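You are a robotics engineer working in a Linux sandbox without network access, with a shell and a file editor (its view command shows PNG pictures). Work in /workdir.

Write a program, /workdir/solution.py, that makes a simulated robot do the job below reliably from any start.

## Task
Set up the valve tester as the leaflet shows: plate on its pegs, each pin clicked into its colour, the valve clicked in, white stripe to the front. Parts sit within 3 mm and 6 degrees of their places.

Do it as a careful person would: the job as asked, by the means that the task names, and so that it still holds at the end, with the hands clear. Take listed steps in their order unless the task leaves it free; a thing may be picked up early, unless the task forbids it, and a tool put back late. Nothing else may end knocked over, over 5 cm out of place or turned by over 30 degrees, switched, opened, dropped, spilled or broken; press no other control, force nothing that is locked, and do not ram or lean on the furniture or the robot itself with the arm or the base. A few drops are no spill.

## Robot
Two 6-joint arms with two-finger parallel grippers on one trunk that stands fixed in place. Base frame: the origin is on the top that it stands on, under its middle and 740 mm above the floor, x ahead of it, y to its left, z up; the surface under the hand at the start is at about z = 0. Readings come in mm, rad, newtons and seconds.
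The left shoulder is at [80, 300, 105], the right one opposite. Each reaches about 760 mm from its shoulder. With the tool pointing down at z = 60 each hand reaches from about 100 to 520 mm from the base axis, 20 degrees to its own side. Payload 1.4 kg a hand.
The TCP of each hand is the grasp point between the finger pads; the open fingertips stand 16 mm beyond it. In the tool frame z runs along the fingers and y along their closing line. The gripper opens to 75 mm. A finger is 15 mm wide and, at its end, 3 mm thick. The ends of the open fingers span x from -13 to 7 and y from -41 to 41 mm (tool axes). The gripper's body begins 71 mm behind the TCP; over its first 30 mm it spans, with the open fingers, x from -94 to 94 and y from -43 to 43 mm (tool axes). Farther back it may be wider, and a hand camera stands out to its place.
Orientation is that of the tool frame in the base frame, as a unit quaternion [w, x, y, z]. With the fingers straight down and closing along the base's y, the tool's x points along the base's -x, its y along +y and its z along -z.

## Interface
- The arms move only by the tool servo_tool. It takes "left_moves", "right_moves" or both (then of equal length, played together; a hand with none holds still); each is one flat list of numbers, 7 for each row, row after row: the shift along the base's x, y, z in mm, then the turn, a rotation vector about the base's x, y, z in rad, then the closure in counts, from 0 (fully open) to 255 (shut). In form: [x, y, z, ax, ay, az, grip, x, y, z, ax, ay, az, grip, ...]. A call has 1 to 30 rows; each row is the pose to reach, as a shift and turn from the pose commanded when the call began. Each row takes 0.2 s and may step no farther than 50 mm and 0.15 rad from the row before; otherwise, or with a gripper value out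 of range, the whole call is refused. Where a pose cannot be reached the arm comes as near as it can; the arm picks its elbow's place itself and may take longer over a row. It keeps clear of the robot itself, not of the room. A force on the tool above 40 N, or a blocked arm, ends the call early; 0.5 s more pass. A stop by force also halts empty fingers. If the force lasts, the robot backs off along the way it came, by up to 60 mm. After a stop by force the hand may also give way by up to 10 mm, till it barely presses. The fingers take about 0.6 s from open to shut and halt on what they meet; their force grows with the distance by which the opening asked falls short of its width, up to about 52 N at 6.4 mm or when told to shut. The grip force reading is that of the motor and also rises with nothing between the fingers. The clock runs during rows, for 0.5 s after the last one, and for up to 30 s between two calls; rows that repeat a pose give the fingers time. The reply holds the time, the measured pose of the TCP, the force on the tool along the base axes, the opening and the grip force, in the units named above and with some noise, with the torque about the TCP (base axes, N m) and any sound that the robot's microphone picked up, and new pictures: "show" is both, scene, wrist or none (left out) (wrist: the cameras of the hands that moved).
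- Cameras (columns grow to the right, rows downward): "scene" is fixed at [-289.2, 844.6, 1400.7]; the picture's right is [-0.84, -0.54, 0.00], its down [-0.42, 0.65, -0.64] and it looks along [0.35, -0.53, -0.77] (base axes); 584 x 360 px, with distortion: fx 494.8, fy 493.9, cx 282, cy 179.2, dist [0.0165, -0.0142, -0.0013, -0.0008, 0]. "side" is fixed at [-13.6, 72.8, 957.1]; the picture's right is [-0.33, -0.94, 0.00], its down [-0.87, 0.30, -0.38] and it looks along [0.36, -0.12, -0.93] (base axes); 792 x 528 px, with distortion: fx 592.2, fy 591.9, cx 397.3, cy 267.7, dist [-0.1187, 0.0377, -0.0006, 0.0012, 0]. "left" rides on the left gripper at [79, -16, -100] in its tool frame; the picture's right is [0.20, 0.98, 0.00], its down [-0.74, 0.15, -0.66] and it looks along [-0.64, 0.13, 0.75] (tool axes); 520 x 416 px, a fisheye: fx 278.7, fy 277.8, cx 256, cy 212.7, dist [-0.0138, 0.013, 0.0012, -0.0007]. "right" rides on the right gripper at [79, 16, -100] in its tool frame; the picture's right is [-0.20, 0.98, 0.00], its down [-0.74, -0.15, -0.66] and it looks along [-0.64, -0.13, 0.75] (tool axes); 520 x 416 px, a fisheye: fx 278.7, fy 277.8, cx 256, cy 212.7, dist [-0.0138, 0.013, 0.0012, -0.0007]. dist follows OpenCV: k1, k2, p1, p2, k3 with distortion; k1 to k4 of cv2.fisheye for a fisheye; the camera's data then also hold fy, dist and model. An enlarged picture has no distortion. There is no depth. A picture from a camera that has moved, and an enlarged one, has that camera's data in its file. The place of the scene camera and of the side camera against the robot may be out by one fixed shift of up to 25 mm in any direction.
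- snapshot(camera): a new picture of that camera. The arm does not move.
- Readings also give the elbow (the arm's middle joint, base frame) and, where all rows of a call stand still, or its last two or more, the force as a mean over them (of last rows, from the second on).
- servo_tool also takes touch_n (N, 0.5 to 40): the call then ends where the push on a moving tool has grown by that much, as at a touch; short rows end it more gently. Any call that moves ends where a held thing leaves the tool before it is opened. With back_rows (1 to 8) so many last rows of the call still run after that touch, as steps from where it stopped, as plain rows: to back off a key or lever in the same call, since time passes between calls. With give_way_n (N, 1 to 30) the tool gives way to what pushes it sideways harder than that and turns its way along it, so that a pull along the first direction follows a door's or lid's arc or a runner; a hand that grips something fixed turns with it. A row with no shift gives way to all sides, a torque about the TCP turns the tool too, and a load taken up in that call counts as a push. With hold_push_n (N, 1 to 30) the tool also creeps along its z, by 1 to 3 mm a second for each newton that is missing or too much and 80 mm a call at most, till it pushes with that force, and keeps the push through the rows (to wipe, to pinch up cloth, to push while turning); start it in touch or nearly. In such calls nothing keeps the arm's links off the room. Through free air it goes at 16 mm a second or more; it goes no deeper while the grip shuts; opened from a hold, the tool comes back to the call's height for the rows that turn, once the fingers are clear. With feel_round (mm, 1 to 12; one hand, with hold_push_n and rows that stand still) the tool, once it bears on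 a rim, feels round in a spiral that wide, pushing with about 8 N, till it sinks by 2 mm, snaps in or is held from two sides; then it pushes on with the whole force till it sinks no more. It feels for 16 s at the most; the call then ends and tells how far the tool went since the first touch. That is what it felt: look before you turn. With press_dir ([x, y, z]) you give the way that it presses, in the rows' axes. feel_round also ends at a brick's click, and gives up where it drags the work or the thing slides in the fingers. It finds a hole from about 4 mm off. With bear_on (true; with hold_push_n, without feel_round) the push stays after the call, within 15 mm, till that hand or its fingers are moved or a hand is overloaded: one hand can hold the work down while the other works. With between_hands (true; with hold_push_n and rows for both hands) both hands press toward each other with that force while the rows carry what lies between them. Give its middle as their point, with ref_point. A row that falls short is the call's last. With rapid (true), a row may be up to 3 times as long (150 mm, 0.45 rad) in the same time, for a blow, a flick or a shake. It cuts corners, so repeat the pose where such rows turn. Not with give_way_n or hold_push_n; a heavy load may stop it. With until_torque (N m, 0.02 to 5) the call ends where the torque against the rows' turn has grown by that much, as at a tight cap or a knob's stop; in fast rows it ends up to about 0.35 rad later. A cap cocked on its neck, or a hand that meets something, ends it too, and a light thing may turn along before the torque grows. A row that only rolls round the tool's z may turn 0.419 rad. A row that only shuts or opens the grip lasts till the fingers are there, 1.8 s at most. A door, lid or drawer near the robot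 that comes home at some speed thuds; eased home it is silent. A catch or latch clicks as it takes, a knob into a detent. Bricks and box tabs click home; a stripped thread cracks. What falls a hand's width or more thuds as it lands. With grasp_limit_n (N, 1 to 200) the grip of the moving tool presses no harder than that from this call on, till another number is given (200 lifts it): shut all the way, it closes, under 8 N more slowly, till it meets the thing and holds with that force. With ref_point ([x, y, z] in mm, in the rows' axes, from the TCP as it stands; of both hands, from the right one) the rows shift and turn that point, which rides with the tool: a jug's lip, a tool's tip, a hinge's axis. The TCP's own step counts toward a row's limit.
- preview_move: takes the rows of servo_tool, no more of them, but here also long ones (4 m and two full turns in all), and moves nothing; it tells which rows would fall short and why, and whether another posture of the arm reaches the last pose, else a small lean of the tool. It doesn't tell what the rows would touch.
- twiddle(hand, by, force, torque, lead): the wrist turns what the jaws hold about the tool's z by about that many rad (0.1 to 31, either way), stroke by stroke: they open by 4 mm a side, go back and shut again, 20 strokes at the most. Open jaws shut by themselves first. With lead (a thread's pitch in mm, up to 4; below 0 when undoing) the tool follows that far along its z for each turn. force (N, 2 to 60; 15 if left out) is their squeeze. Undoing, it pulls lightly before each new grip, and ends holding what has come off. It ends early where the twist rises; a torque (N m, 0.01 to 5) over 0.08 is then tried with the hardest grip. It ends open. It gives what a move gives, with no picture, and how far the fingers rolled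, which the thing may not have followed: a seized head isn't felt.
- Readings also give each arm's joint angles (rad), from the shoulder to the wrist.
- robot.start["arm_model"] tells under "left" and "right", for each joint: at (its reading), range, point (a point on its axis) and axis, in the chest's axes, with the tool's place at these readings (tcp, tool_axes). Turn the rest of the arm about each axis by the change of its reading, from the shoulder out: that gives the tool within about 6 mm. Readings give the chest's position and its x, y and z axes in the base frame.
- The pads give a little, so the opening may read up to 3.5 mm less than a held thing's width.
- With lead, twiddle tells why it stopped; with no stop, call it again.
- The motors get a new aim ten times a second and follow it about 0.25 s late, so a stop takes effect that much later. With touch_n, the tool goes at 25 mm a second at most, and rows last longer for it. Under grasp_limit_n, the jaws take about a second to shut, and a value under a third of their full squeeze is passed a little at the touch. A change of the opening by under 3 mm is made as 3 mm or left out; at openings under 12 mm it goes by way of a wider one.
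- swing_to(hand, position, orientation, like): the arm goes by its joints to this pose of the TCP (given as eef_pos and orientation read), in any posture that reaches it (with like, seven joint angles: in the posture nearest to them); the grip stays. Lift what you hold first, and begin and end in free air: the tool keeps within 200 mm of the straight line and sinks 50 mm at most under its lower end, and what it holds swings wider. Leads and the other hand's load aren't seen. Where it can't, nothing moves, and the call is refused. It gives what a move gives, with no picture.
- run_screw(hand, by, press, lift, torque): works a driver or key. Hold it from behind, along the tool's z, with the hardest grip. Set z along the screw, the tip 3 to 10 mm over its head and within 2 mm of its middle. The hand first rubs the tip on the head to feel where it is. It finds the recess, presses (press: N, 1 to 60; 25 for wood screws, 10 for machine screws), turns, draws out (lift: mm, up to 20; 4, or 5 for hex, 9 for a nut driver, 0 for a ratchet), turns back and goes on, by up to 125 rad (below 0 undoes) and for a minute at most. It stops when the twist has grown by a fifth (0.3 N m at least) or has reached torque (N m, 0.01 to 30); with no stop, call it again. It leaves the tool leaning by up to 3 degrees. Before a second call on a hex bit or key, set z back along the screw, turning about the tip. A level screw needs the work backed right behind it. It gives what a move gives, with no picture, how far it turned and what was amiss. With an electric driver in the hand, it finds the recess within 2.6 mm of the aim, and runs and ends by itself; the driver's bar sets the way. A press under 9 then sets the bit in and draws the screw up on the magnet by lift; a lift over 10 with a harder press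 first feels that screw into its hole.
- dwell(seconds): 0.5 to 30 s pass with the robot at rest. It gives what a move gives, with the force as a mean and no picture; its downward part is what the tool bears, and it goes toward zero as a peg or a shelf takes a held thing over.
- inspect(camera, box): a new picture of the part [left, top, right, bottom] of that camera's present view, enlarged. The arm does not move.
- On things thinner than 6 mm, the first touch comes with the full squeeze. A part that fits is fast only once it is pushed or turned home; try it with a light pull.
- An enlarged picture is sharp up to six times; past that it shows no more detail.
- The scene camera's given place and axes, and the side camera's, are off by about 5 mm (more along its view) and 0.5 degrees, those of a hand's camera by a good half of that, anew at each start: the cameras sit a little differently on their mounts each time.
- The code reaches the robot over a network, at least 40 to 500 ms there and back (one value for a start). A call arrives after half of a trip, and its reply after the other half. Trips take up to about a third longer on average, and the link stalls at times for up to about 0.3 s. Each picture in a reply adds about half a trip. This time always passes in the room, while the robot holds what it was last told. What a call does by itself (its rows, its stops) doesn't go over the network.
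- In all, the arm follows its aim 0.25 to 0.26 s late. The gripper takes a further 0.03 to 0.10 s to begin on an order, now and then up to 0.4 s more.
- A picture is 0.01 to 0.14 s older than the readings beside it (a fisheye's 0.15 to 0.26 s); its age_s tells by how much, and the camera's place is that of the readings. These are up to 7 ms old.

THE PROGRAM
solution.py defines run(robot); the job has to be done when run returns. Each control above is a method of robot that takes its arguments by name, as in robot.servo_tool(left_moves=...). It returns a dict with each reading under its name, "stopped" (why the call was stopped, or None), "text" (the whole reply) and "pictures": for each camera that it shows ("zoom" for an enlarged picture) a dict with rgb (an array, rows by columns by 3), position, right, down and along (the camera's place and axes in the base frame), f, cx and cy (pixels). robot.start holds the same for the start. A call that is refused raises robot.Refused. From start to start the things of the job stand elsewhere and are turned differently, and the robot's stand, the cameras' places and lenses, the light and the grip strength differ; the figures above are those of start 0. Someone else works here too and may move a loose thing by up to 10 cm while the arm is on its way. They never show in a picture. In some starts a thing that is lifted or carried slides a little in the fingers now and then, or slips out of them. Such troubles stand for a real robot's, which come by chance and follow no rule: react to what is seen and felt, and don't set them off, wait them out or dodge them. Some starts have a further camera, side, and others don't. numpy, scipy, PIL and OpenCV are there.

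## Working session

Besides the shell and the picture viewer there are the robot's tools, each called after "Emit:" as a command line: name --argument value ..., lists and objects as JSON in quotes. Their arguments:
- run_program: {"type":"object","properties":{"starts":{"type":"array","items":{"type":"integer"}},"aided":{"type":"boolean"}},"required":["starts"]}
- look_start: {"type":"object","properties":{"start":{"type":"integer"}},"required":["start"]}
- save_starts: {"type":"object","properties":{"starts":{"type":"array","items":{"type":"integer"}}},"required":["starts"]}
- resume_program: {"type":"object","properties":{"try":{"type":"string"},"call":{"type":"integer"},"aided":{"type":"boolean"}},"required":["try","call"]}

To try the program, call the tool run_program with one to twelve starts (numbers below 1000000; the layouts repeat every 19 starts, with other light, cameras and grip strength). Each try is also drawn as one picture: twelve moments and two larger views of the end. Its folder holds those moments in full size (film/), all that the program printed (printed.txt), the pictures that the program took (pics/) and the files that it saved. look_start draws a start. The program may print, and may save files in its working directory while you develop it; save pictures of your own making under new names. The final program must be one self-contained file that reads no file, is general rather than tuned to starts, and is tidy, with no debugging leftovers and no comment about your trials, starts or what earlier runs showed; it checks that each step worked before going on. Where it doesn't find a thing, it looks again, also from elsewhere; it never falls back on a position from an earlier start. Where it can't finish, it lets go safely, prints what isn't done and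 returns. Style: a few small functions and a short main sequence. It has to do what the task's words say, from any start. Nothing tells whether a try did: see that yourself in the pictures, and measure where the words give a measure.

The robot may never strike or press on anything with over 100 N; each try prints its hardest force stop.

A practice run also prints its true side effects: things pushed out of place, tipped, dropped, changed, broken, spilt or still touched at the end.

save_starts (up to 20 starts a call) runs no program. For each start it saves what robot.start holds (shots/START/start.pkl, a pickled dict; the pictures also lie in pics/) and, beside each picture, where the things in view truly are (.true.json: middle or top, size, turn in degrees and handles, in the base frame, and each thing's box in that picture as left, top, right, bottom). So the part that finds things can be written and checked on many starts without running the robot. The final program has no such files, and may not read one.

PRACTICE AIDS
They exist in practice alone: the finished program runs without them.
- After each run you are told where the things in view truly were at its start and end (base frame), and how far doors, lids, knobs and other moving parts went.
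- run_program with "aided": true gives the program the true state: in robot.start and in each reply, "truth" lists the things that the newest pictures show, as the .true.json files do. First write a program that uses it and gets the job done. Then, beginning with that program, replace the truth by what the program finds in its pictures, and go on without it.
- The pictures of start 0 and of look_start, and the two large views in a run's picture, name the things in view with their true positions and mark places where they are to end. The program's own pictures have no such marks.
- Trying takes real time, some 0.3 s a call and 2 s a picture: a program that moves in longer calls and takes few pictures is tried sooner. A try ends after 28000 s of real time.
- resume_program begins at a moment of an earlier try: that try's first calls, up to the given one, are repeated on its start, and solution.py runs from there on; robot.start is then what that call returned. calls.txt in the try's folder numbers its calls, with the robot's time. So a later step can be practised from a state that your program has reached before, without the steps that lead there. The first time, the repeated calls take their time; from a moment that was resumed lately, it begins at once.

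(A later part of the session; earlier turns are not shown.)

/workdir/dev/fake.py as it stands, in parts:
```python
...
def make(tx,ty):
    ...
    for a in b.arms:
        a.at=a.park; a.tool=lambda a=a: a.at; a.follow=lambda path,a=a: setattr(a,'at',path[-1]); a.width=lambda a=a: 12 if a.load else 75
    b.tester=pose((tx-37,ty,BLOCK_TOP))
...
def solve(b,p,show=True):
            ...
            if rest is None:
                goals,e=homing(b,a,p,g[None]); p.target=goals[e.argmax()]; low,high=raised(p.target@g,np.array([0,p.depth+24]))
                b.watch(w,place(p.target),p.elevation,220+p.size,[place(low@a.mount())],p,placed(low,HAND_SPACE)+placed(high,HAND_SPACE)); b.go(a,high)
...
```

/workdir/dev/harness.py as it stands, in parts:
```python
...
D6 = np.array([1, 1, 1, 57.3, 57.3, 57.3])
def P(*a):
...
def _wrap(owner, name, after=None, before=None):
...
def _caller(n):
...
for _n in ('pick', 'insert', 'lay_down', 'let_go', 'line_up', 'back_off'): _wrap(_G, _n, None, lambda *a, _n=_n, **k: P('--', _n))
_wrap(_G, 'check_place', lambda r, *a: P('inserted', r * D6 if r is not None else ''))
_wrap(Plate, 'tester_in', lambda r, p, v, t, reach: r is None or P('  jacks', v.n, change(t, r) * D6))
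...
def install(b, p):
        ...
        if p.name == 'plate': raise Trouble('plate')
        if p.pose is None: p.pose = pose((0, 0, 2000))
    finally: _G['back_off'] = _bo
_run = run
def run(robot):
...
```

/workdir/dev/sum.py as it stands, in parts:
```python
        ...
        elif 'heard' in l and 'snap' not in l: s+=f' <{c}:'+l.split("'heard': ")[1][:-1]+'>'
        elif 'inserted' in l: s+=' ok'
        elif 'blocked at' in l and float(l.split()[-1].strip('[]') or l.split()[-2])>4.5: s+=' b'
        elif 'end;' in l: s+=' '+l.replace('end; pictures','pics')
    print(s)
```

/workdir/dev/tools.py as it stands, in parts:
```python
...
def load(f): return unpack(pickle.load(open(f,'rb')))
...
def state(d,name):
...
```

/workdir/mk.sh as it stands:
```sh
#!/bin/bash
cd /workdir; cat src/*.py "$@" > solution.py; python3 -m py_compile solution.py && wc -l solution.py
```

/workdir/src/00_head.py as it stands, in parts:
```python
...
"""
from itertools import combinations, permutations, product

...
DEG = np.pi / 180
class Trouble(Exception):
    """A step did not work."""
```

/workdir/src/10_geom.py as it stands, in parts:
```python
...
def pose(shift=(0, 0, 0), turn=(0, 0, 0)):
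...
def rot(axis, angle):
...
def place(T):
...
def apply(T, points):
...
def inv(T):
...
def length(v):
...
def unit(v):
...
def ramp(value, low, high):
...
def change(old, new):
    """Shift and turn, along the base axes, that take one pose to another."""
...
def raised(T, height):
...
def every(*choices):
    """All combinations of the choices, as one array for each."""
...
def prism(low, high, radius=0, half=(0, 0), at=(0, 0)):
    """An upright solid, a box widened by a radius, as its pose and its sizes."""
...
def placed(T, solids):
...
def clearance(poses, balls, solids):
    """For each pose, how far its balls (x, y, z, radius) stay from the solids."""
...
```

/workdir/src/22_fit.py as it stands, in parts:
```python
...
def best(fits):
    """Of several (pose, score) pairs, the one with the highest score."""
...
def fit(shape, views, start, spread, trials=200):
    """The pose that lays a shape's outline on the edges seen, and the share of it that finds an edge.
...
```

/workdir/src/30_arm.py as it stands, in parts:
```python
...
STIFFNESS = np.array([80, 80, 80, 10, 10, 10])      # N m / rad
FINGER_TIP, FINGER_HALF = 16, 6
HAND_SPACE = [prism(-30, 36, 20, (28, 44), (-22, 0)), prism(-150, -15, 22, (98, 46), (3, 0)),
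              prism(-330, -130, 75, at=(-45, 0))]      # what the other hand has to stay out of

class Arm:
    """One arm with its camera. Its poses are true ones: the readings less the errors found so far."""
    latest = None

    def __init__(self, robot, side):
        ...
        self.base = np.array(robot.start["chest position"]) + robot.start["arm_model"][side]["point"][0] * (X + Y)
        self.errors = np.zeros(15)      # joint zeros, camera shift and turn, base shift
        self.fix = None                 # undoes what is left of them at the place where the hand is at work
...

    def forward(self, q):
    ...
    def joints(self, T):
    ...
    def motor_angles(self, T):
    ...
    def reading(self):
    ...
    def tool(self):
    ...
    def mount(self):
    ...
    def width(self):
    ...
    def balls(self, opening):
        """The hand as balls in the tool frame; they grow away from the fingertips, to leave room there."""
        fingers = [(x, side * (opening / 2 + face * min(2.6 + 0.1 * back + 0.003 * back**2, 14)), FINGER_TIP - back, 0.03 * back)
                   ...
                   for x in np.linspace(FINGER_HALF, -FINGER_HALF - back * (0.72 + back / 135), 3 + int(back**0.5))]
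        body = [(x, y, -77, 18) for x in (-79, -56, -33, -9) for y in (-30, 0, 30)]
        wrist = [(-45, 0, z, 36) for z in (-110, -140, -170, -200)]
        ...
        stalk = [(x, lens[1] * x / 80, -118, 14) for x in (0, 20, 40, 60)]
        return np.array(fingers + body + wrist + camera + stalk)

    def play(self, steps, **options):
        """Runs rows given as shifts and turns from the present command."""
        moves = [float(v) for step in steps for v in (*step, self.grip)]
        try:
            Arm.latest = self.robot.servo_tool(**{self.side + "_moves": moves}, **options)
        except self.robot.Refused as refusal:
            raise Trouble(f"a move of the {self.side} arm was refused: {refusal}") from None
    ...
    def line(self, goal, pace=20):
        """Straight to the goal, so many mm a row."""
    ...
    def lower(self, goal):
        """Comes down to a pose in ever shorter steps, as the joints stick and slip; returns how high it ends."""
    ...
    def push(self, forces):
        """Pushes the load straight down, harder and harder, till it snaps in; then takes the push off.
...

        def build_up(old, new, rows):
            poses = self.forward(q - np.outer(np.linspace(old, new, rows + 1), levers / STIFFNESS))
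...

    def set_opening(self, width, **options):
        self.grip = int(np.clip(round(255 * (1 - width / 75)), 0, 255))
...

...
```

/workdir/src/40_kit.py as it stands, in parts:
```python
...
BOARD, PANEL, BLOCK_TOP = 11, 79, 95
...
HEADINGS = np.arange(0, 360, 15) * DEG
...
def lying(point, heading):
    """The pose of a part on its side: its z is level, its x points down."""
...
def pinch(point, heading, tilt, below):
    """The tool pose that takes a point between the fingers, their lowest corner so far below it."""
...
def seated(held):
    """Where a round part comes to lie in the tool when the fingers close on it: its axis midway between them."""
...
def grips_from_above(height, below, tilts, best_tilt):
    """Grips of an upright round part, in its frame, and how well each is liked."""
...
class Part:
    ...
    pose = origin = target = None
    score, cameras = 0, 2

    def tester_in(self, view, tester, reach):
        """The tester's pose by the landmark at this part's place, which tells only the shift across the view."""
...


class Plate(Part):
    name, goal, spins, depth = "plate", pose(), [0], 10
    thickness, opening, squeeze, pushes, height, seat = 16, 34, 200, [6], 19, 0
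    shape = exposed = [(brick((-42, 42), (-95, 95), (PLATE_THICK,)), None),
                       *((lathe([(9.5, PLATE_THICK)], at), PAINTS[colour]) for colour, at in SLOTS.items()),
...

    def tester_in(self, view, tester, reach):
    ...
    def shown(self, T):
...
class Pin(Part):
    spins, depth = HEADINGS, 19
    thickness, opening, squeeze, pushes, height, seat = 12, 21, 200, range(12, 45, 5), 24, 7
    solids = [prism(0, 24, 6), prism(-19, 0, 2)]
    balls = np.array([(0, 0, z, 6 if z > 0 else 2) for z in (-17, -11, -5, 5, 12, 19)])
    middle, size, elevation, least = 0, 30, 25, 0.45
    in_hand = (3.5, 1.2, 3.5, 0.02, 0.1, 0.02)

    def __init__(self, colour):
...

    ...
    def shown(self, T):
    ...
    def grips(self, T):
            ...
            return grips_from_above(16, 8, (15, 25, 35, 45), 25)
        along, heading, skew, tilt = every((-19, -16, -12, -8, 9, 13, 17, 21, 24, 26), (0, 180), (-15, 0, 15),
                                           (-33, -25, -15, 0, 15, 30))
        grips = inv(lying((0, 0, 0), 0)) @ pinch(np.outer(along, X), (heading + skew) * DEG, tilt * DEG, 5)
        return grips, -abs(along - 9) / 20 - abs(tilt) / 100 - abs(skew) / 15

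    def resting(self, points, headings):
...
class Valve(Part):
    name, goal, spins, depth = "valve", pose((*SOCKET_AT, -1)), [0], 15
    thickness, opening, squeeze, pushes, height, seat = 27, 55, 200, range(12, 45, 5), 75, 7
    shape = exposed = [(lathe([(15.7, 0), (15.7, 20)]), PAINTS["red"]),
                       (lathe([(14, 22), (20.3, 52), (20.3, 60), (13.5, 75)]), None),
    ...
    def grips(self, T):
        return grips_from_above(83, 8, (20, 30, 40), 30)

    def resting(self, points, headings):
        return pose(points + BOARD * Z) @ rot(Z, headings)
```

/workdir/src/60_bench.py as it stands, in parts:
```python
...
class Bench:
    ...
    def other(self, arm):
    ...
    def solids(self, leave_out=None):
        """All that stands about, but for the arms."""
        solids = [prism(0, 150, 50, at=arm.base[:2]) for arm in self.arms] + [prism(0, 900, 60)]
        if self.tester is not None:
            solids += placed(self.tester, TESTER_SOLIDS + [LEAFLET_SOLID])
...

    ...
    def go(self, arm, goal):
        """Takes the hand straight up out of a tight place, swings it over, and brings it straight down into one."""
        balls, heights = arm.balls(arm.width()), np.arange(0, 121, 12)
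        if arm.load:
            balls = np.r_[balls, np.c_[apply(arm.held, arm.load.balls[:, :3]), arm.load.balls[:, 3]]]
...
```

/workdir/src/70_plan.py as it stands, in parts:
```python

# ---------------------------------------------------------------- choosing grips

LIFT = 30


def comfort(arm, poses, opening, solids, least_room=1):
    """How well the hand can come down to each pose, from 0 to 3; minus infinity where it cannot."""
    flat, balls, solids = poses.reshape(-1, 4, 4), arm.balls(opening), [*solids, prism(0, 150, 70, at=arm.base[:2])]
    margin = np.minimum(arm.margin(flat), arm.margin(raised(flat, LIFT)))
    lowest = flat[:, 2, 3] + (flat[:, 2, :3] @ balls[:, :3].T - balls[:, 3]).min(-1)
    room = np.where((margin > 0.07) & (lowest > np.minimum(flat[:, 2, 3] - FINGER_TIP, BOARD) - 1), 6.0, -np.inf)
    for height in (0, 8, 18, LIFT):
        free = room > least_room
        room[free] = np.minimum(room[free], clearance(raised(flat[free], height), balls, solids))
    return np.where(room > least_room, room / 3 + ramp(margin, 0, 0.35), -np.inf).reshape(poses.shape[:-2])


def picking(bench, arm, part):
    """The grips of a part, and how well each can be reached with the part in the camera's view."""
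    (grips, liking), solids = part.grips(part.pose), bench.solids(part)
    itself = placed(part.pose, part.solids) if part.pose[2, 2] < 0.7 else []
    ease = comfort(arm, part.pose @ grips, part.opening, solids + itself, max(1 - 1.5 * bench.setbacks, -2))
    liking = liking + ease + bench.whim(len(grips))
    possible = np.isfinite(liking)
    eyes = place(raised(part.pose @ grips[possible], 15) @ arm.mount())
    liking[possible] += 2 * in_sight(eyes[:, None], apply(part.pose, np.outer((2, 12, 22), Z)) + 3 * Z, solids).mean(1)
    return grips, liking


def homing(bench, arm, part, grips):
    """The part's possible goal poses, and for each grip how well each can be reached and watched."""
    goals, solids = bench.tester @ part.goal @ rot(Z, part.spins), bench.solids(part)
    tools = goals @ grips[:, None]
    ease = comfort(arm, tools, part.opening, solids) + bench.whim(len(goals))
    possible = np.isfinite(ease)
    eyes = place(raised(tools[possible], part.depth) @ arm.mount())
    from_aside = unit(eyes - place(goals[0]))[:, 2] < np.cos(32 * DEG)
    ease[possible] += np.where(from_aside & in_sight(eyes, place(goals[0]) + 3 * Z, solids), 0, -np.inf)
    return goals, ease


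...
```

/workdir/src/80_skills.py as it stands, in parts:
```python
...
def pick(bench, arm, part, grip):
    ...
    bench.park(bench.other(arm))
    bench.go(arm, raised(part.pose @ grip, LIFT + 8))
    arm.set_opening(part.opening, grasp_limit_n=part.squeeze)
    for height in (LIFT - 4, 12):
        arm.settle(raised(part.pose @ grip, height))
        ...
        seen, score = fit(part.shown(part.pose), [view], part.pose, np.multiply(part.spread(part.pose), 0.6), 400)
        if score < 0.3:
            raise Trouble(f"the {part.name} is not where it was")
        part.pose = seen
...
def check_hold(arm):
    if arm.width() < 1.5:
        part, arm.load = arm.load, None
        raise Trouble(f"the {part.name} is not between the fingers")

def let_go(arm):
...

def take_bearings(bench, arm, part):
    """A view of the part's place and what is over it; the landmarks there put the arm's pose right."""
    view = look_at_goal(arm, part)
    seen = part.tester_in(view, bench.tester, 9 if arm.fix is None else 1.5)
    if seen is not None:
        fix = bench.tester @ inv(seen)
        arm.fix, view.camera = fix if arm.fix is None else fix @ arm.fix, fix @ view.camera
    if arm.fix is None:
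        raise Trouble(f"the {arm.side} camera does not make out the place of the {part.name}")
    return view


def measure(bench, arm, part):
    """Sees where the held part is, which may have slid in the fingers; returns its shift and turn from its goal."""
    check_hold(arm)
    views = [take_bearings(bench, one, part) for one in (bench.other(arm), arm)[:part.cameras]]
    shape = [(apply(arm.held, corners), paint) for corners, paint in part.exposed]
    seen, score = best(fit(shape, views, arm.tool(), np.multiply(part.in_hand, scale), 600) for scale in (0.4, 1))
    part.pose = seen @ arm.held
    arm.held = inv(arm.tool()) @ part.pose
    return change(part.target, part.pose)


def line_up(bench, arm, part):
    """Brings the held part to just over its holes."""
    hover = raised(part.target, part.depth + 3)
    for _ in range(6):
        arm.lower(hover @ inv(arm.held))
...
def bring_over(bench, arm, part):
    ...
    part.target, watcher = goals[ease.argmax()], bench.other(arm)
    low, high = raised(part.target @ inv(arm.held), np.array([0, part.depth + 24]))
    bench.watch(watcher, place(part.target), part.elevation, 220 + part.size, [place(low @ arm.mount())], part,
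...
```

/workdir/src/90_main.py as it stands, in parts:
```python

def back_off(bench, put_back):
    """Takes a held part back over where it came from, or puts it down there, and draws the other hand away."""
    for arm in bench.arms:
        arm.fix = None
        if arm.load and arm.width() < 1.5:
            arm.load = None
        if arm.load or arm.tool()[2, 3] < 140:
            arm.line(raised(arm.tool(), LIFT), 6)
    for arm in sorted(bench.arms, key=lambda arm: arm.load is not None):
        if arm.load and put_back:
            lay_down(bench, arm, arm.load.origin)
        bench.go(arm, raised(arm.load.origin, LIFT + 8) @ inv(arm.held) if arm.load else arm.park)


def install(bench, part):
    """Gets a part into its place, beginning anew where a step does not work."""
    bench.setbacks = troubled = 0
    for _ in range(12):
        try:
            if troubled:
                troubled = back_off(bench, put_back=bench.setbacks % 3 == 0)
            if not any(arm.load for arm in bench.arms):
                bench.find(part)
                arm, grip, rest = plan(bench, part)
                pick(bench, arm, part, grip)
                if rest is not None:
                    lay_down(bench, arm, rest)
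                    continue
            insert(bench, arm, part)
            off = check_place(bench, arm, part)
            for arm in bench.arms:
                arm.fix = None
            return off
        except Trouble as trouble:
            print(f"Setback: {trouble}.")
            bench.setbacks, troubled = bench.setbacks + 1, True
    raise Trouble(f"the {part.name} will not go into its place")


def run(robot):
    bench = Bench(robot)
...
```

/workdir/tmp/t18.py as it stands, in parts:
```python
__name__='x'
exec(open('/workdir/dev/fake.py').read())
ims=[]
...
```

```bash
cd /workdir && cp -r src tmp/src_019 && python3 - <<'E'
import re
def sub(f,a,b):
    s=open(f).read(); assert s.count(a)==1,(f,a,s.count(a)); open(f,'w').write(s.replace(a,b))
A='src/30_arm.py'
sub(A,'''

class Arm:
''','''

def finger_balls(opening, sides=(-1, 1), faces=(0, 1)):
    """The fingers as balls in the tool frame; they grow away from the tips, to leave room there."""
    return np.array([(x, side * (opening / 2 + face * min(2.6 + 0.1 * back + 0.003 * back**2, 14)), FINGER_TIP - back, 0.03 * back)
                     for back in (0, 4, 8, 13, 19, 26, 34, 44, 58, 73) for side in sides for face in faces
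                     for x in np.linspace(FINGER_HALF, -FINGER_HALF - back * (0.72 + back / 135), 3 + int(back**0.5))])


class Arm:
''')
s=open(A).read()
i=s.index('        """The hand as balls in the tool'); j=s.index('        body = [(x, y, -77')
s=s[:i]+'        """The hand, with the space that its fingers close over, as balls in the tool frame."""\n'+s[j:]
open(A,'w').write(s)
sub(A,'''        return np.array(fingers + body + wrist + camera + stalk)

    def play(self, steps, **options):
        """Runs rows given as shifts and turns from the present command."""
        moves = [float(v) for step in steps for v in (*step, self.grip)]
        try:
            Arm.latest = self.robot.servo_tool(**{self.side + "_moves": moves}, **options)
''','''        return np.vstack([finger_balls(opening), finger_balls(0, [0], [0]), body, wrist, camera, stalk])

    def rows(self, steps):
        return {self.side + "_moves": [float(v) for step in steps for v in (*step, self.grip)]}

    def can_play(self, steps):
        return "fall short" not in self.robot.preview_move(**self.rows(steps))["text"]

    def reaches(self, T):
        """Whether the arm can take a pose without meeting the robot's body; near the body, the robot is asked."""
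        if clearance(T, self.balls(0), self.body) > 60:
            return True
        way = np.linspace(self.joints(self.reading()), self.motor_angles(T), 7)[1:]
        return self.can_play(change(self.reading(), self.forward(way)))

    def play(self, steps, **options):
        """Runs rows given as shifts and turns from the present command."""
        try:
            Arm.latest = self.robot.servo_tool(**self.rows(steps), **options)
''')
sub(A,'''        self.errors = np.zeros(15) ''','''        self.body = [prism(0, 150, 50, at=self.base[:2]), prism(0, 900, 60)]      # its own foot, and the trunk
        self.errors = np.zeros(15) ''')
s=open(A).read()
i=s.index('        def build_up(old, new, rows):'); j=s.index('    def set_opening')
s=s[:i]+'''        def steps(old, new):
            poses = self.forward(q - np.outer(np.linspace(old, new, 4 + abs(new - old) // 5), levers / STIFFNESS))
            return change(poses[0], np.r_[poses[1:], poses[-1:]])
        force = 0
        for harder in forces:
            if self.snapped or Arm.latest[self.side + "_ft_force"][2] > 29 or not self.can_play(steps(force, harder)):
                break
            self.play(steps(force, harder))
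            force = harder
        self.play(steps(force, 0))

'''+s[j:]
open(A,'w').write(s)

K='src/40_kit.py'
sub(K,'''    thickness, opening, squeeze, pushes, height, seat = 16, 34, 200, [6], 19, 0
''','''    thickness, opening, pushes, height, seat, stands = 16, 34, [6], 19, 0, 1.5
''')
sub(K,'''    thickness, opening, squeeze, pushes, height, seat = 12, 21, 200, range(12, 45, 5), 24, 7
''','''    thickness, opening, pushes, height, seat, stands = 12, 21, range(12, 45, 5), 24, 7, 11
''')
sub(K,'''    thickness, opening, squeeze, pushes, height, seat = 27, 55, 200, range(12, 45, 5), 75, 7
''','''    thickness, opening, pushes, height, seat, stands = 27, 55, range(12, 45, 5), 75, 7, 7
''')
sub(K,'''(0, 180), (-15, 0, 15),
                                           (-33, -25, -15, 0, 15, 30))
        grips = inv(lying((0, 0, 0), 0)) @ pinch(np.outer(along, X), (heading + skew) * DEG, tilt * DEG, 5)
        return grips, -abs(along - 9) / 20 - abs(tilt) / 100 - abs(skew) / 15
''','''(0, 180), (-30, -15, 0, 15, 30),
                                           (-33, -25, -15, 0, 15, 30, 40))
        grips = inv(lying((0, 0, 0), 0)) @ pinch(np.outer(along, X), (heading + skew) * DEG, tilt * DEG, 5)
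        free = clearance(grips, finger_balls(self.opening), self.solids) > 1.5
        return grips[free], (-abs(along - 9) / 20 - abs(tilt) / 100 - abs(skew) / 15)[free]
''')
sub(K,'''        return grips_from_above(83, 8, (20, 30, 40), 30)

    def resting(self, points, headings):
        return pose(points + BOARD * Z) @ rot(Z, headings)
''','''        return grips_from_above(83, 8, (20, 30, 40), 30)

    def resting(self, points, headings):
        return self.pose @ rot(Z, HEADINGS)
''')

B='src/60_bench.py'
sub(B,'''        solids = [prism(0, 150, 50, at=arm.base[:2]) for arm in self.arms] + [prism(0, 900, 60)]
''','''        solids = [*self.arms[0].body, self.arms[1].body[0]]
''')
sub(B,'''        balls, heights = arm.balls(arm.width()), np.arange(0, 121, 12)
''','''        arm.fix, balls, heights = None, arm.balls(arm.width()), np.arange(0, 121, 12)
''')

open('src/70_plan.py','w').write('''
# ---------------------------------------------------------------- choosing grips

LIFT = 30


def comfort(arm, poses, opening, solids, least_room=1):
    """How well the hand can come down to each pose, 3 at best; minus infinity where it cannot."""
    flat, balls = poses.reshape(-1, 4, 4), arm.balls(opening)
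    margin = np.minimum(arm.margin(flat), arm.margin(raised(flat, LIFT)))
    lowest = flat[:, 2, 3] + (flat[:, 2, :3] @ balls[:, :3].T - balls[:, 3]).min(-1)
    room = np.where((margin > 0.07) & (lowest > np.minimum(flat[:, 2, 3] - FINGER_TIP, BOARD) - 1), 6.0, -np.inf)
    for height in (0, 8, 18, LIFT):
        free = room > least_room
        room[free] = np.minimum(room[free], clearance(raised(flat[free], height), balls, solids))
    ease = np.where(room > least_room, room / 3 + ramp(margin, 0, 0.35), -np.inf)
    ease[room > least_room] -= 2 * ramp(clearance(flat[room > least_room], balls, arm.body), 55, 0)
    return ease.reshape(poses.shape[:-2])


def picking(bench, arm, part, least_room):
    """The grips in which the arm can take a part, and how well it gets there with the part in its camera's view."""
    grips, liking = part.grips(part.pose)
    solids = [(raised(middle, -5 * (middle[2, 3] + sizes[2] < part.pose[2, 3])), sizes)      # what bears it is no hindrance
              for middle, sizes in bench.solids(part)]
    liking = liking + comfort(arm, part.pose @ grips, part.opening, solids, least_room) + bench.whim(len(grips))
    possible = [index for index in np.flatnonzero(np.isfinite(liking)) if arm.reaches(part.pose @ grips[index])]
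    eyes = place(raised(part.pose @ grips[possible], 15) @ arm.mount())
    seen = in_sight(eyes[:, None], apply(part.pose, np.outer((2, 12, 22), Z)) + 3 * Z, solids).mean(1)
    return grips[possible], liking[possible] + 2 * seen


def homing(bench, arm, part, grips):
    """The part's possible goal poses, and for each grip how well each can be reached and watched."""
    goals, solids = bench.tester @ part.goal @ rot(Z, part.spins), bench.solids(part)
    tools = goals @ grips[:, None]
    ease = comfort(arm, tools, part.opening, solids) + bench.whim(len(goals))
    possible = np.isfinite(ease)
    eyes = place(raised(tools[possible], part.depth) @ arm.mount())
    steepness = unit(eyes - place(goals[0]))[:, 2]
    watched = (steepness < np.cos(32 * DEG)) & in_sight(eyes, place(goals[0]) + 3 * Z, solids)
    ease[possible] += np.where(watched, ramp(steepness, 0, 0.3), -np.inf)
    return goals, ease


def resting_places(bench, arm, part):
    """Free places on the board, first those where the part can best be taken in a grip that serves for its goal."""
    x, y, heading = every(np.arange(-80, 150, 25), np.sign(arm.base[1]) * np.arange(160, 350, 25), HEADINGS)
    rests, solids = part.resting(apply(bench.tester, np.c_[x, y, 0 * x]) * (1, 1, 0), heading), bench.solids(part)
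    on_board = abs(apply(inv(bench.tester) @ rests, part.balls[:, :3])[..., :2] - (32, 0)) < (128, 358)
    rests = rests[on_board.all((1, 2)) & (clearance(rests, part.balls, solids) > 14)]
    if not len(rests):
        return []
    grips, liking = part.grips(rests[0])
    liking = liking + homing(bench, arm, part, grips)[1].max(1)
    next_grips = grips[np.argsort(-liking)[:np.clip(np.isfinite(liking).sum(), 1, 12)]]
    liking = comfort(arm, rests[:, None] @ next_grips, part.opening + 14, solids).max(1).clip(-5)
    liking += bench.whim(len(rests)) - length(place(rests) - place(part.pose)) / 200
    return rests[np.argsort(-liking)[:300]]


def plan(bench, part):
    """The arm, its grip, and a place to lay the part down first if no grip serves for the goal as well."""
    hides_the_jacks = isinstance(part, Plate) and part.pose[2, 3] > PANEL
    for least_room in (2.5, 0.5, -2):
        choices = []
        for arm in bench.nearest_arms(place(part.pose)):
            grips, picks = picking(bench, arm, part, least_room)
            if len(grips):
                holds = inv(seated(inv(grips)))
                both = picks + homing(bench, arm, part, holds)[1].max(1)
                if np.isfinite(both).any() and not hides_the_jacks:
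                    return arm, grips[both.argmax()], None
                choices.append((arm, grips, holds, picks))
        for arm, grips, holds, picks in choices:
            for rest in resting_places(bench, arm, part):
                both = 2 * picks + comfort(arm, rest @ holds, part.opening, bench.solids(part))
                if np.isfinite(both).any() and arm.reaches(rest @ holds[both.argmax()]):
                    return arm, grips[both.argmax()], rest
    raise Trouble(f"no grip reaches the {part.name}")
''')

S='src/80_skills.py'
sub(S,'''    bench.go(arm, raised(part.pose @ grip, LIFT + 8))
    arm.set_opening(part.opening, grasp_limit_n=part.squeeze)
''','''    arm.set_opening(part.opening)
    bench.go(arm, raised(part.pose @ grip, LIFT + 8))
''')
sub(S,'''        if score < 0.3:
            raise Trouble(f"the {part.name} is not where it was")''','''        if score < part.faintest:
            raise Trouble(f"the {part.name} is not where it was")''')
sub(K,'''    score, cameras = 0, 2
''','''    score, cameras, faintest = 0, 2, 0.3
''')
sub(K,'''    in_hand = (3.5, 1.2, 3.5, 0.02, 0.1, 0.02)
''','''    in_hand, faintest = (3.5, 1.2, 3.5, 0.02, 0.1, 0.02), 0.19
''')
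sub(S,'''    if arm.width() < 1.5:
        part, arm.load = arm.load, None
        raise''','''    if not 1.5 < arm.width() < arm.load.thickness + 0.5:
        part, arm.load = arm.load, None
        arm.set_opening(part.opening)
        raise''')
s=open(S).read()
i=s.index('def take_bearings'); j=s.index('def line_up')
s=s[:i]+'''def take_bearings(bench, arm, part):
    """A view of the part's place and what is over it; unless it is too flat, the landmarks there put the arm's pose right."""
    view = look_at_goal(arm, part)
    if arm.fix is None or unit(place(view.camera) - place(part.target))[2] > np.sin(13 * DEG):
        seen = part.tester_in(view, bench.tester, 6 if arm.fix is None else 1.5)
        if seen is not None:
            fix = bench.tester @ inv(seen)
            arm.fix, view.camera = fix if arm.fix is None else fix @ arm.fix, fix @ view.camera
    if arm.fix is None:
        raise Trouble(f"the {arm.side} camera does not make out the place of the {part.name}")
    return view


def measure(bench, arm, part):
    """Sees where the held part is, which may have slid in the fingers; returns its shift and turn from its goal."""
    check_hold(arm)
    views = [take_bearings(bench, one, part) for one in (bench.other(arm), arm)[:part.cameras]]
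    shape = [(apply(arm.held, corners), paint) for corners, paint in part.exposed]
    seen, score = best(fit(shape, views, arm.tool(), np.multiply(part.in_hand, scale), 600) for scale in (0.4, 1))
    if score < 0.25:
        raise Trouble(f"the {part.name} is not to be made out in the fingers")
    part.pose = seen @ arm.held
    arm.held = inv(arm.tool()) @ part.pose
    return change(part.target, part.pose)


'''+s[j:]
i=s.index('    low, high = raised(part.target')
s=s[:i]+'''    low, high = raised(part.target @ inv(arm.held), np.array([0, part.depth + 45]))
    bench.watch(watcher, place(part.target), part.elevation, 220 + part.size, [place(low @ arm.mount())], part,
                placed(low, HAND_SPACE) + placed(high, HAND_SPACE))
    take_bearings(bench, watcher, part)
    bench.go(arm, high)
    if part.cameras == 2:
        take_bearings(bench, arm, part)
    arm.lower(raised(low, part.depth + 12))
    measure(bench, arm, part)


def insert(bench, arm, part):
    """Guides the held part into its holes and lets go of it there. A hand that comes from above pushes it home."""
    bring_over(bench, arm, part)
    arm.snapped = False
    for _ in range(4):
        line_up(bench, arm, part)
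        if arm.lower(raised(part.target, part.depth - 7) @ inv(arm.held)) < 3:
            arm.lower(raised(part.target, part.seat) @ inv(arm.held))
            if arm.tool()[2, 2] < -np.cos(52 * DEG):
                arm.push(part.pushes)
            if arm.snapped or measure(bench, arm, part)[2] < part.stands:
                return let_go(arm)
        arm.line(raised(part.target, part.depth + 15) @ inv(arm.held), 4)
    raise Trouble(f"the {part.name} does not find its way in")


def in_place(bench, arm, part):
    """Looks whether the part is home now that it is let go; a click is half of the proof."""
    views = [look_at_goal(one, part) for one in (bench.other(arm), arm)[:part.cameras]]
    spread = 1.5, 1.5, 2, 0.02, 0.02, 0.03
    part.pose, score = best(fit(part.shown(T), views, T, spread) for T in raised(part.target, np.array([0, 5])))
    off = change(part.target, part.pose)
    return score > 0.3 and length(off[:2]) < 2.8 + arm.snapped and off[2] < 2 + 1.5 * arm.snapped and length(off[3:]) < 5.5 * DEG
'''
open(S,'w').write(s)

open('src/90_main.py','w').write('''

def back_off(bench, put_back):
    """Takes a held part back over where it came from, or puts it down there, and draws the other hand away."""
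    for arm in bench.arms:
        if arm.width() < 1.5:
            arm.load = None
        with suppress(Trouble):
            if arm.load or arm.tool()[2, 3] < 140:
                arm.line(raised(arm.tool(), LIFT), 6)
    for arm in sorted(bench.arms, key=lambda arm: arm.load is not None):
        with suppress(Trouble):
            if arm.load and put_back:
                lay_down(bench, arm, arm.load.origin)
            bench.go(arm, raised(arm.load.origin, LIFT + 8) @ inv(arm.held) if arm.load else arm.park)


def advance(bench, part):
    """Takes a part to its place, or first to where it can be gripped better; tells whether it is home."""
    arm = next((arm for arm in bench.arms if arm.load), None)
    if arm is None:
        bench.find(part)
        arm, grip, rest = plan(bench, part)
        pick(bench, arm, part, grip)
        if rest is not None:
            lay_down(bench, arm, rest)
            return False
    insert(bench, arm, part)
    return in_place(bench, arm, part)


def install(bench, part):
    """Gets a part into its place, beginning anew where a step does not work."""
    bench.setbacks = 0
    for _ in range(16):
        try:
            if advance(bench, part):
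                return bench.done.append(part)
        except Trouble as trouble:
            print(f"Setback: {trouble}.")
            bench.setbacks += 1
            back_off(bench, put_back=bench.setbacks % 3 == 0)
    raise Trouble(f"the {part.name} will not go into its place")


def run(robot):
    bench = Bench(robot)
    try:
        bench.find_tester()
        for region in REGIONS[:2]:
            bench.survey(region)
        for part in bench.parts:
            install(bench, part)
    except Trouble as trouble:
        print(f"Stopped: {trouble}. Not in place:", ", ".join(p.name for p in bench.parts if p not in bench.done))
    back_off(bench, put_back=True)
''')
sub('src/00_head.py','from itertools','from contextlib import suppress\nfrom itertools')
H='dev/harness.py'
sub(H,"_wrap(_G, 'check_place', lambda r, *a: P('inserted', r * D6 if r is not None else ''))","_wrap(_G, 'in_place', lambda r, b, a, p: P('inserted' if r else 'NOT HOME', 'snap' * a.snapped, change(p.target, p.pose) * D6))\n_wrap(Arm, 'can_play', lambda r, a, s: r or P('     preview refuses', _caller(3)))")
sub(H,'''        if p.pose is None: p.pose = pose((0, 0, 2000))
''','''        if p.pose is None: p.pose = pose((0, 0, 2000))
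        b.done.append(p)
''')
sub('dev/sum.py',"        elif 'inserted' in l: s+=' ok'\n","        elif 'inserted' in l: s+=' ok'\n        elif 'NOT HOME' in l: s+=' nh'\n")
sub('dev/fake.py',"a.width=lambda a=a: 12 if a.load else 75","a.width=lambda a=a: 12 if a.load else 21; a.can_play=lambda s: True; a.set_opening=lambda w: None")
sub('dev/fake.py',"p.depth+24","p.depth+45")
E
grep -h -A3 -E "fit check_place" runs/019*/out.txt | grep -E "inserted|TROUBLE" | cut -c1-100 | awk '{print}' | head -60; ./mk.sh dev/harness.py
```

```text
[110 221s] inserted [ 0.1 -0.3 -0.   0.   0.3 -0.2]
[291 556s] inserted [ 0.3  0.1  1.2  0.  -0.4 -0.1]
[362 658s] TROUBLE the red pin does not sit in its place
[409 736s] inserted [-0.2 -0.9 -1.4  0.1  0.3  0. ]
[520 908s] inserted [ 0.3  1.6 -0.6 -0.1  0.1 -0.1]
[602 1077s] inserted [ 0.1  0.6 -0.3  0.3 -0.   0.1]
[652 1158s] inserted [ 0.2 -0.1  0.2 -0.3 -0.1 -0.1]
[78 158s] inserted [-0.1 -0.3 -0.2  0.1  0.4  0.1]
[122 233s] inserted [ 0.4 -0.  -0.3  0.2 -0.2 -0. ]
[170 314s] inserted [ 0.4  0.1 -0.2  0.2 -0.3  0. ]
[212 384s] inserted [ 0.3  0.2 -1.1 -0.1  0.   0. ]
[287 503s] inserted [ 0.   0.4 -1.2 -0.4  0.1 -0. ]
[331 573s] inserted [ 0.3  0.1 -0.5  0.  -0.   0. ]
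[381 656s] inserted [-0.4 -0.8  1.3 -0.4  0.2  0.4]
[89 187s] inserted [ 0.6  0.1 -0.5  0.   0.2 -0. ]
[132 267s] inserted [ 0.3 -0.1 -0.7  0.3 -0.1 -0. ]
[175 346s] inserted [ 0.3 -0.6 -0.3 -0.1  0.1 -0. ]
[385 690s] inserted [ 0.5  0.7 -0.1 -0.2  0.3  0.1]
[427 768s] inserted [ 0.1  0.4 -0.3  0.1  0.  -0.1]
[473 846s] inserted [ 1.  -0.3 -0.3  0.2 -0.1  0. ]
[513 921s] inserted [ 0.1  0.4 -2.1  0.1  0.4  0. ]
[79 167s] inserted [-1.4 -0.6  0.6 -0.   0.2 -0.1]
[120 241s] inserted [ 0.4 -0.2 -0.5  0.2  0.   0. ]
[167 315s] inserted [ 0.5 -0.7 -0.6 -0.1 -0.3 -0. ]
[211 389s] inserted [ 0.5  0.  -0.4  0.1  0.2 -0. ]
[320 586s] inserted [ 0.6  0.5 -1.1  0.   0.1 -0. ]
[362 656s] inserted [ 0.4  0.4 -0.2  0.1  0.2 -0. ]
[406 735s] inserted [ 0.2  0.2 -0.1 -0.5  0.1 -0. ]
[106 219s] inserted [-0.1 -0.3 -0.1  0.1  0.3 -0.2]
[423 771s] inserted [ 0.5  0.1 -1.  -0.   0.1 -0. ]
[505 938s] inserted [ 0.1  0.5  0.9  0.4  0.1 -0. ]
[548 1012s] inserted [ 0.1 -0.   0.1 -0.2 -0.1  0. ]
[594 1091s] inserted [-0.1 -0.3 -0.5 -0.  -0.2  0. ]
[643 1168s] inserted [ 0.1  0.3 -0.3  0.  -0.3 -0. ]
[683 1241s] inserted [ 0.3  0.2 -1.6 -0.6  0.6 -0.1]
[75 175s] inserted [ 0.1 -0.3  0.1  0.4  0.4  0.1]
[120 264s] inserted [-0.2  0.1 -0.8  0.2 -0.1 -0. ]
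[166 349s] inserted [ 0.1  0.2 -0.2  0.2  0.1 -0. ]
[211 432s] inserted [-0.3  0.5  0.   0.3 -0.1  0.1]
[91 199s] inserted [-0.1 -0.4 -0.6  0.2  0.3  0. ]
[178 348s] inserted [-0.6  0.7  0.7  0.2 -0.1  0. ]
[220 430s] inserted [ 0.6 -0.5 -0.2  0.3  0.2  0. ]
[262 509s] inserted [ 0.2  0.4 -0.5  0.3 -0.   0.1]
[307 592s] inserted [-0.  -0.  -0.4  0.2 -0.  -0. ]
[461 940s] inserted [ 0.2 -0.9  0.5 -0.2 -0.1  0. ]
1356 solution.py
```

```bash
cd /workdir && export OMP_NUM_THREADS=1 && sed -i 's/off\[2\] < 2 + 1.5 \* arm.snapped/off[2] < 1.5 + 2 * arm.snapped/' src/80_skills.py && cat > tmp/u6.py <<'E'
exec(open('/workdir/dev/fake.py').read().split("if __name__")[0])
for d,n,k in (('runs/019_start134','trouble526',4),('runs/019_start145','plan314',5),('runs/019_start143','plan111',1),('runs/019_start144','trouble748',5),('runs/019_start144','plan'+sorted(int(os.path.basename(f)[4:-4]) for f in glob.glob('runs/019_start144/plan*'))[4].__str__(),4)):
    b,s=state(d,n); p=b.parts[k]
    for a in b.arms:
        a.at=a.park; a.tool=lambda a=a: a.at; a.follow=lambda path,a=a: setattr(a,'at',path[-1]); a.width=lambda a=a: 12 if a.load else 21; a.can_play=lambda s: True; a.set_opening=lambda w: None
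    solve(b,p)
E
python3 tmp/u6.py; (python3 dev/fake.py 305 1 > tmp/f1.txt 2>&1 &  python3 dev/fake.py 365 2 > tmp/f2.txt 2>&1; wait); cat tmp/f1.txt tmp/f2.txt
```

```text
[311.29  22.14] gree r[t40 h60 m0.48] al-9 rest[ -80. -185.] r[t-33 h-90 m0.45]->[t57 h-1 m0.70] watch d288 e25 x0.92 5s
[285.19  22.33] blac r[t15 h83 m0.54] al-12 rest[ -55. -310.] r[t-33 h-90 m0.43]->[t57 h44 m0.67] watch d250 e19 x0.92 6s
[270.25 -23.24] blue r[t-15 h-94 m0.60] al-12 rest[  -5. -285.] r[t-33 h-75 m0.36]->[t57 h45 m0.67] watch d250 e19 x0.93 6s
[315.26 -71.68] blac r[t-25 h-100 m-0.12]->[t65 h15 m0.49] watch d288 e25 x0.93 1s
[315.26 -71.68] gree r[t15 h82 m0.60] al21 rest[ -80. -185.] r[t-33 h135 m0.45]->[t57 h0 m0.73] watch d288 e25 x0.93 7s
[268. -75.] plat l[t20 h70 m0.31]->[t20 h-120 m0.27] watch d325 e34 x0.62 1s
[268.  75.] plat l[t20 h95 m0.48]->[t20 h-120 m0.32] watch d325 e34 x0.40 0s
[268.  75.] blac r[t25 h75 m0.63]->[t25 h105 m0.50] watch d288 e19 x0.61 1s
[[6, 1, 2, 2, 2, 1, 1], [1, 2, 2, 1, 2, 1, 1], [1, 2, 1, 2, 1, 1, 1], [6, 2, 2, 2, 1, 6, 1]]
[[2, 2, 2, 2, 1, 1, 1], [1, 1, 1, 2, 1, 2, 1], [1, 1, 2, 2, 1, 1, 1], [1, 2, 1, 2, 2, 1, 1]]
```

```bash
cd /workdir && ./mk.sh dev/harness.py
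```

```text
1356 solution.py
```

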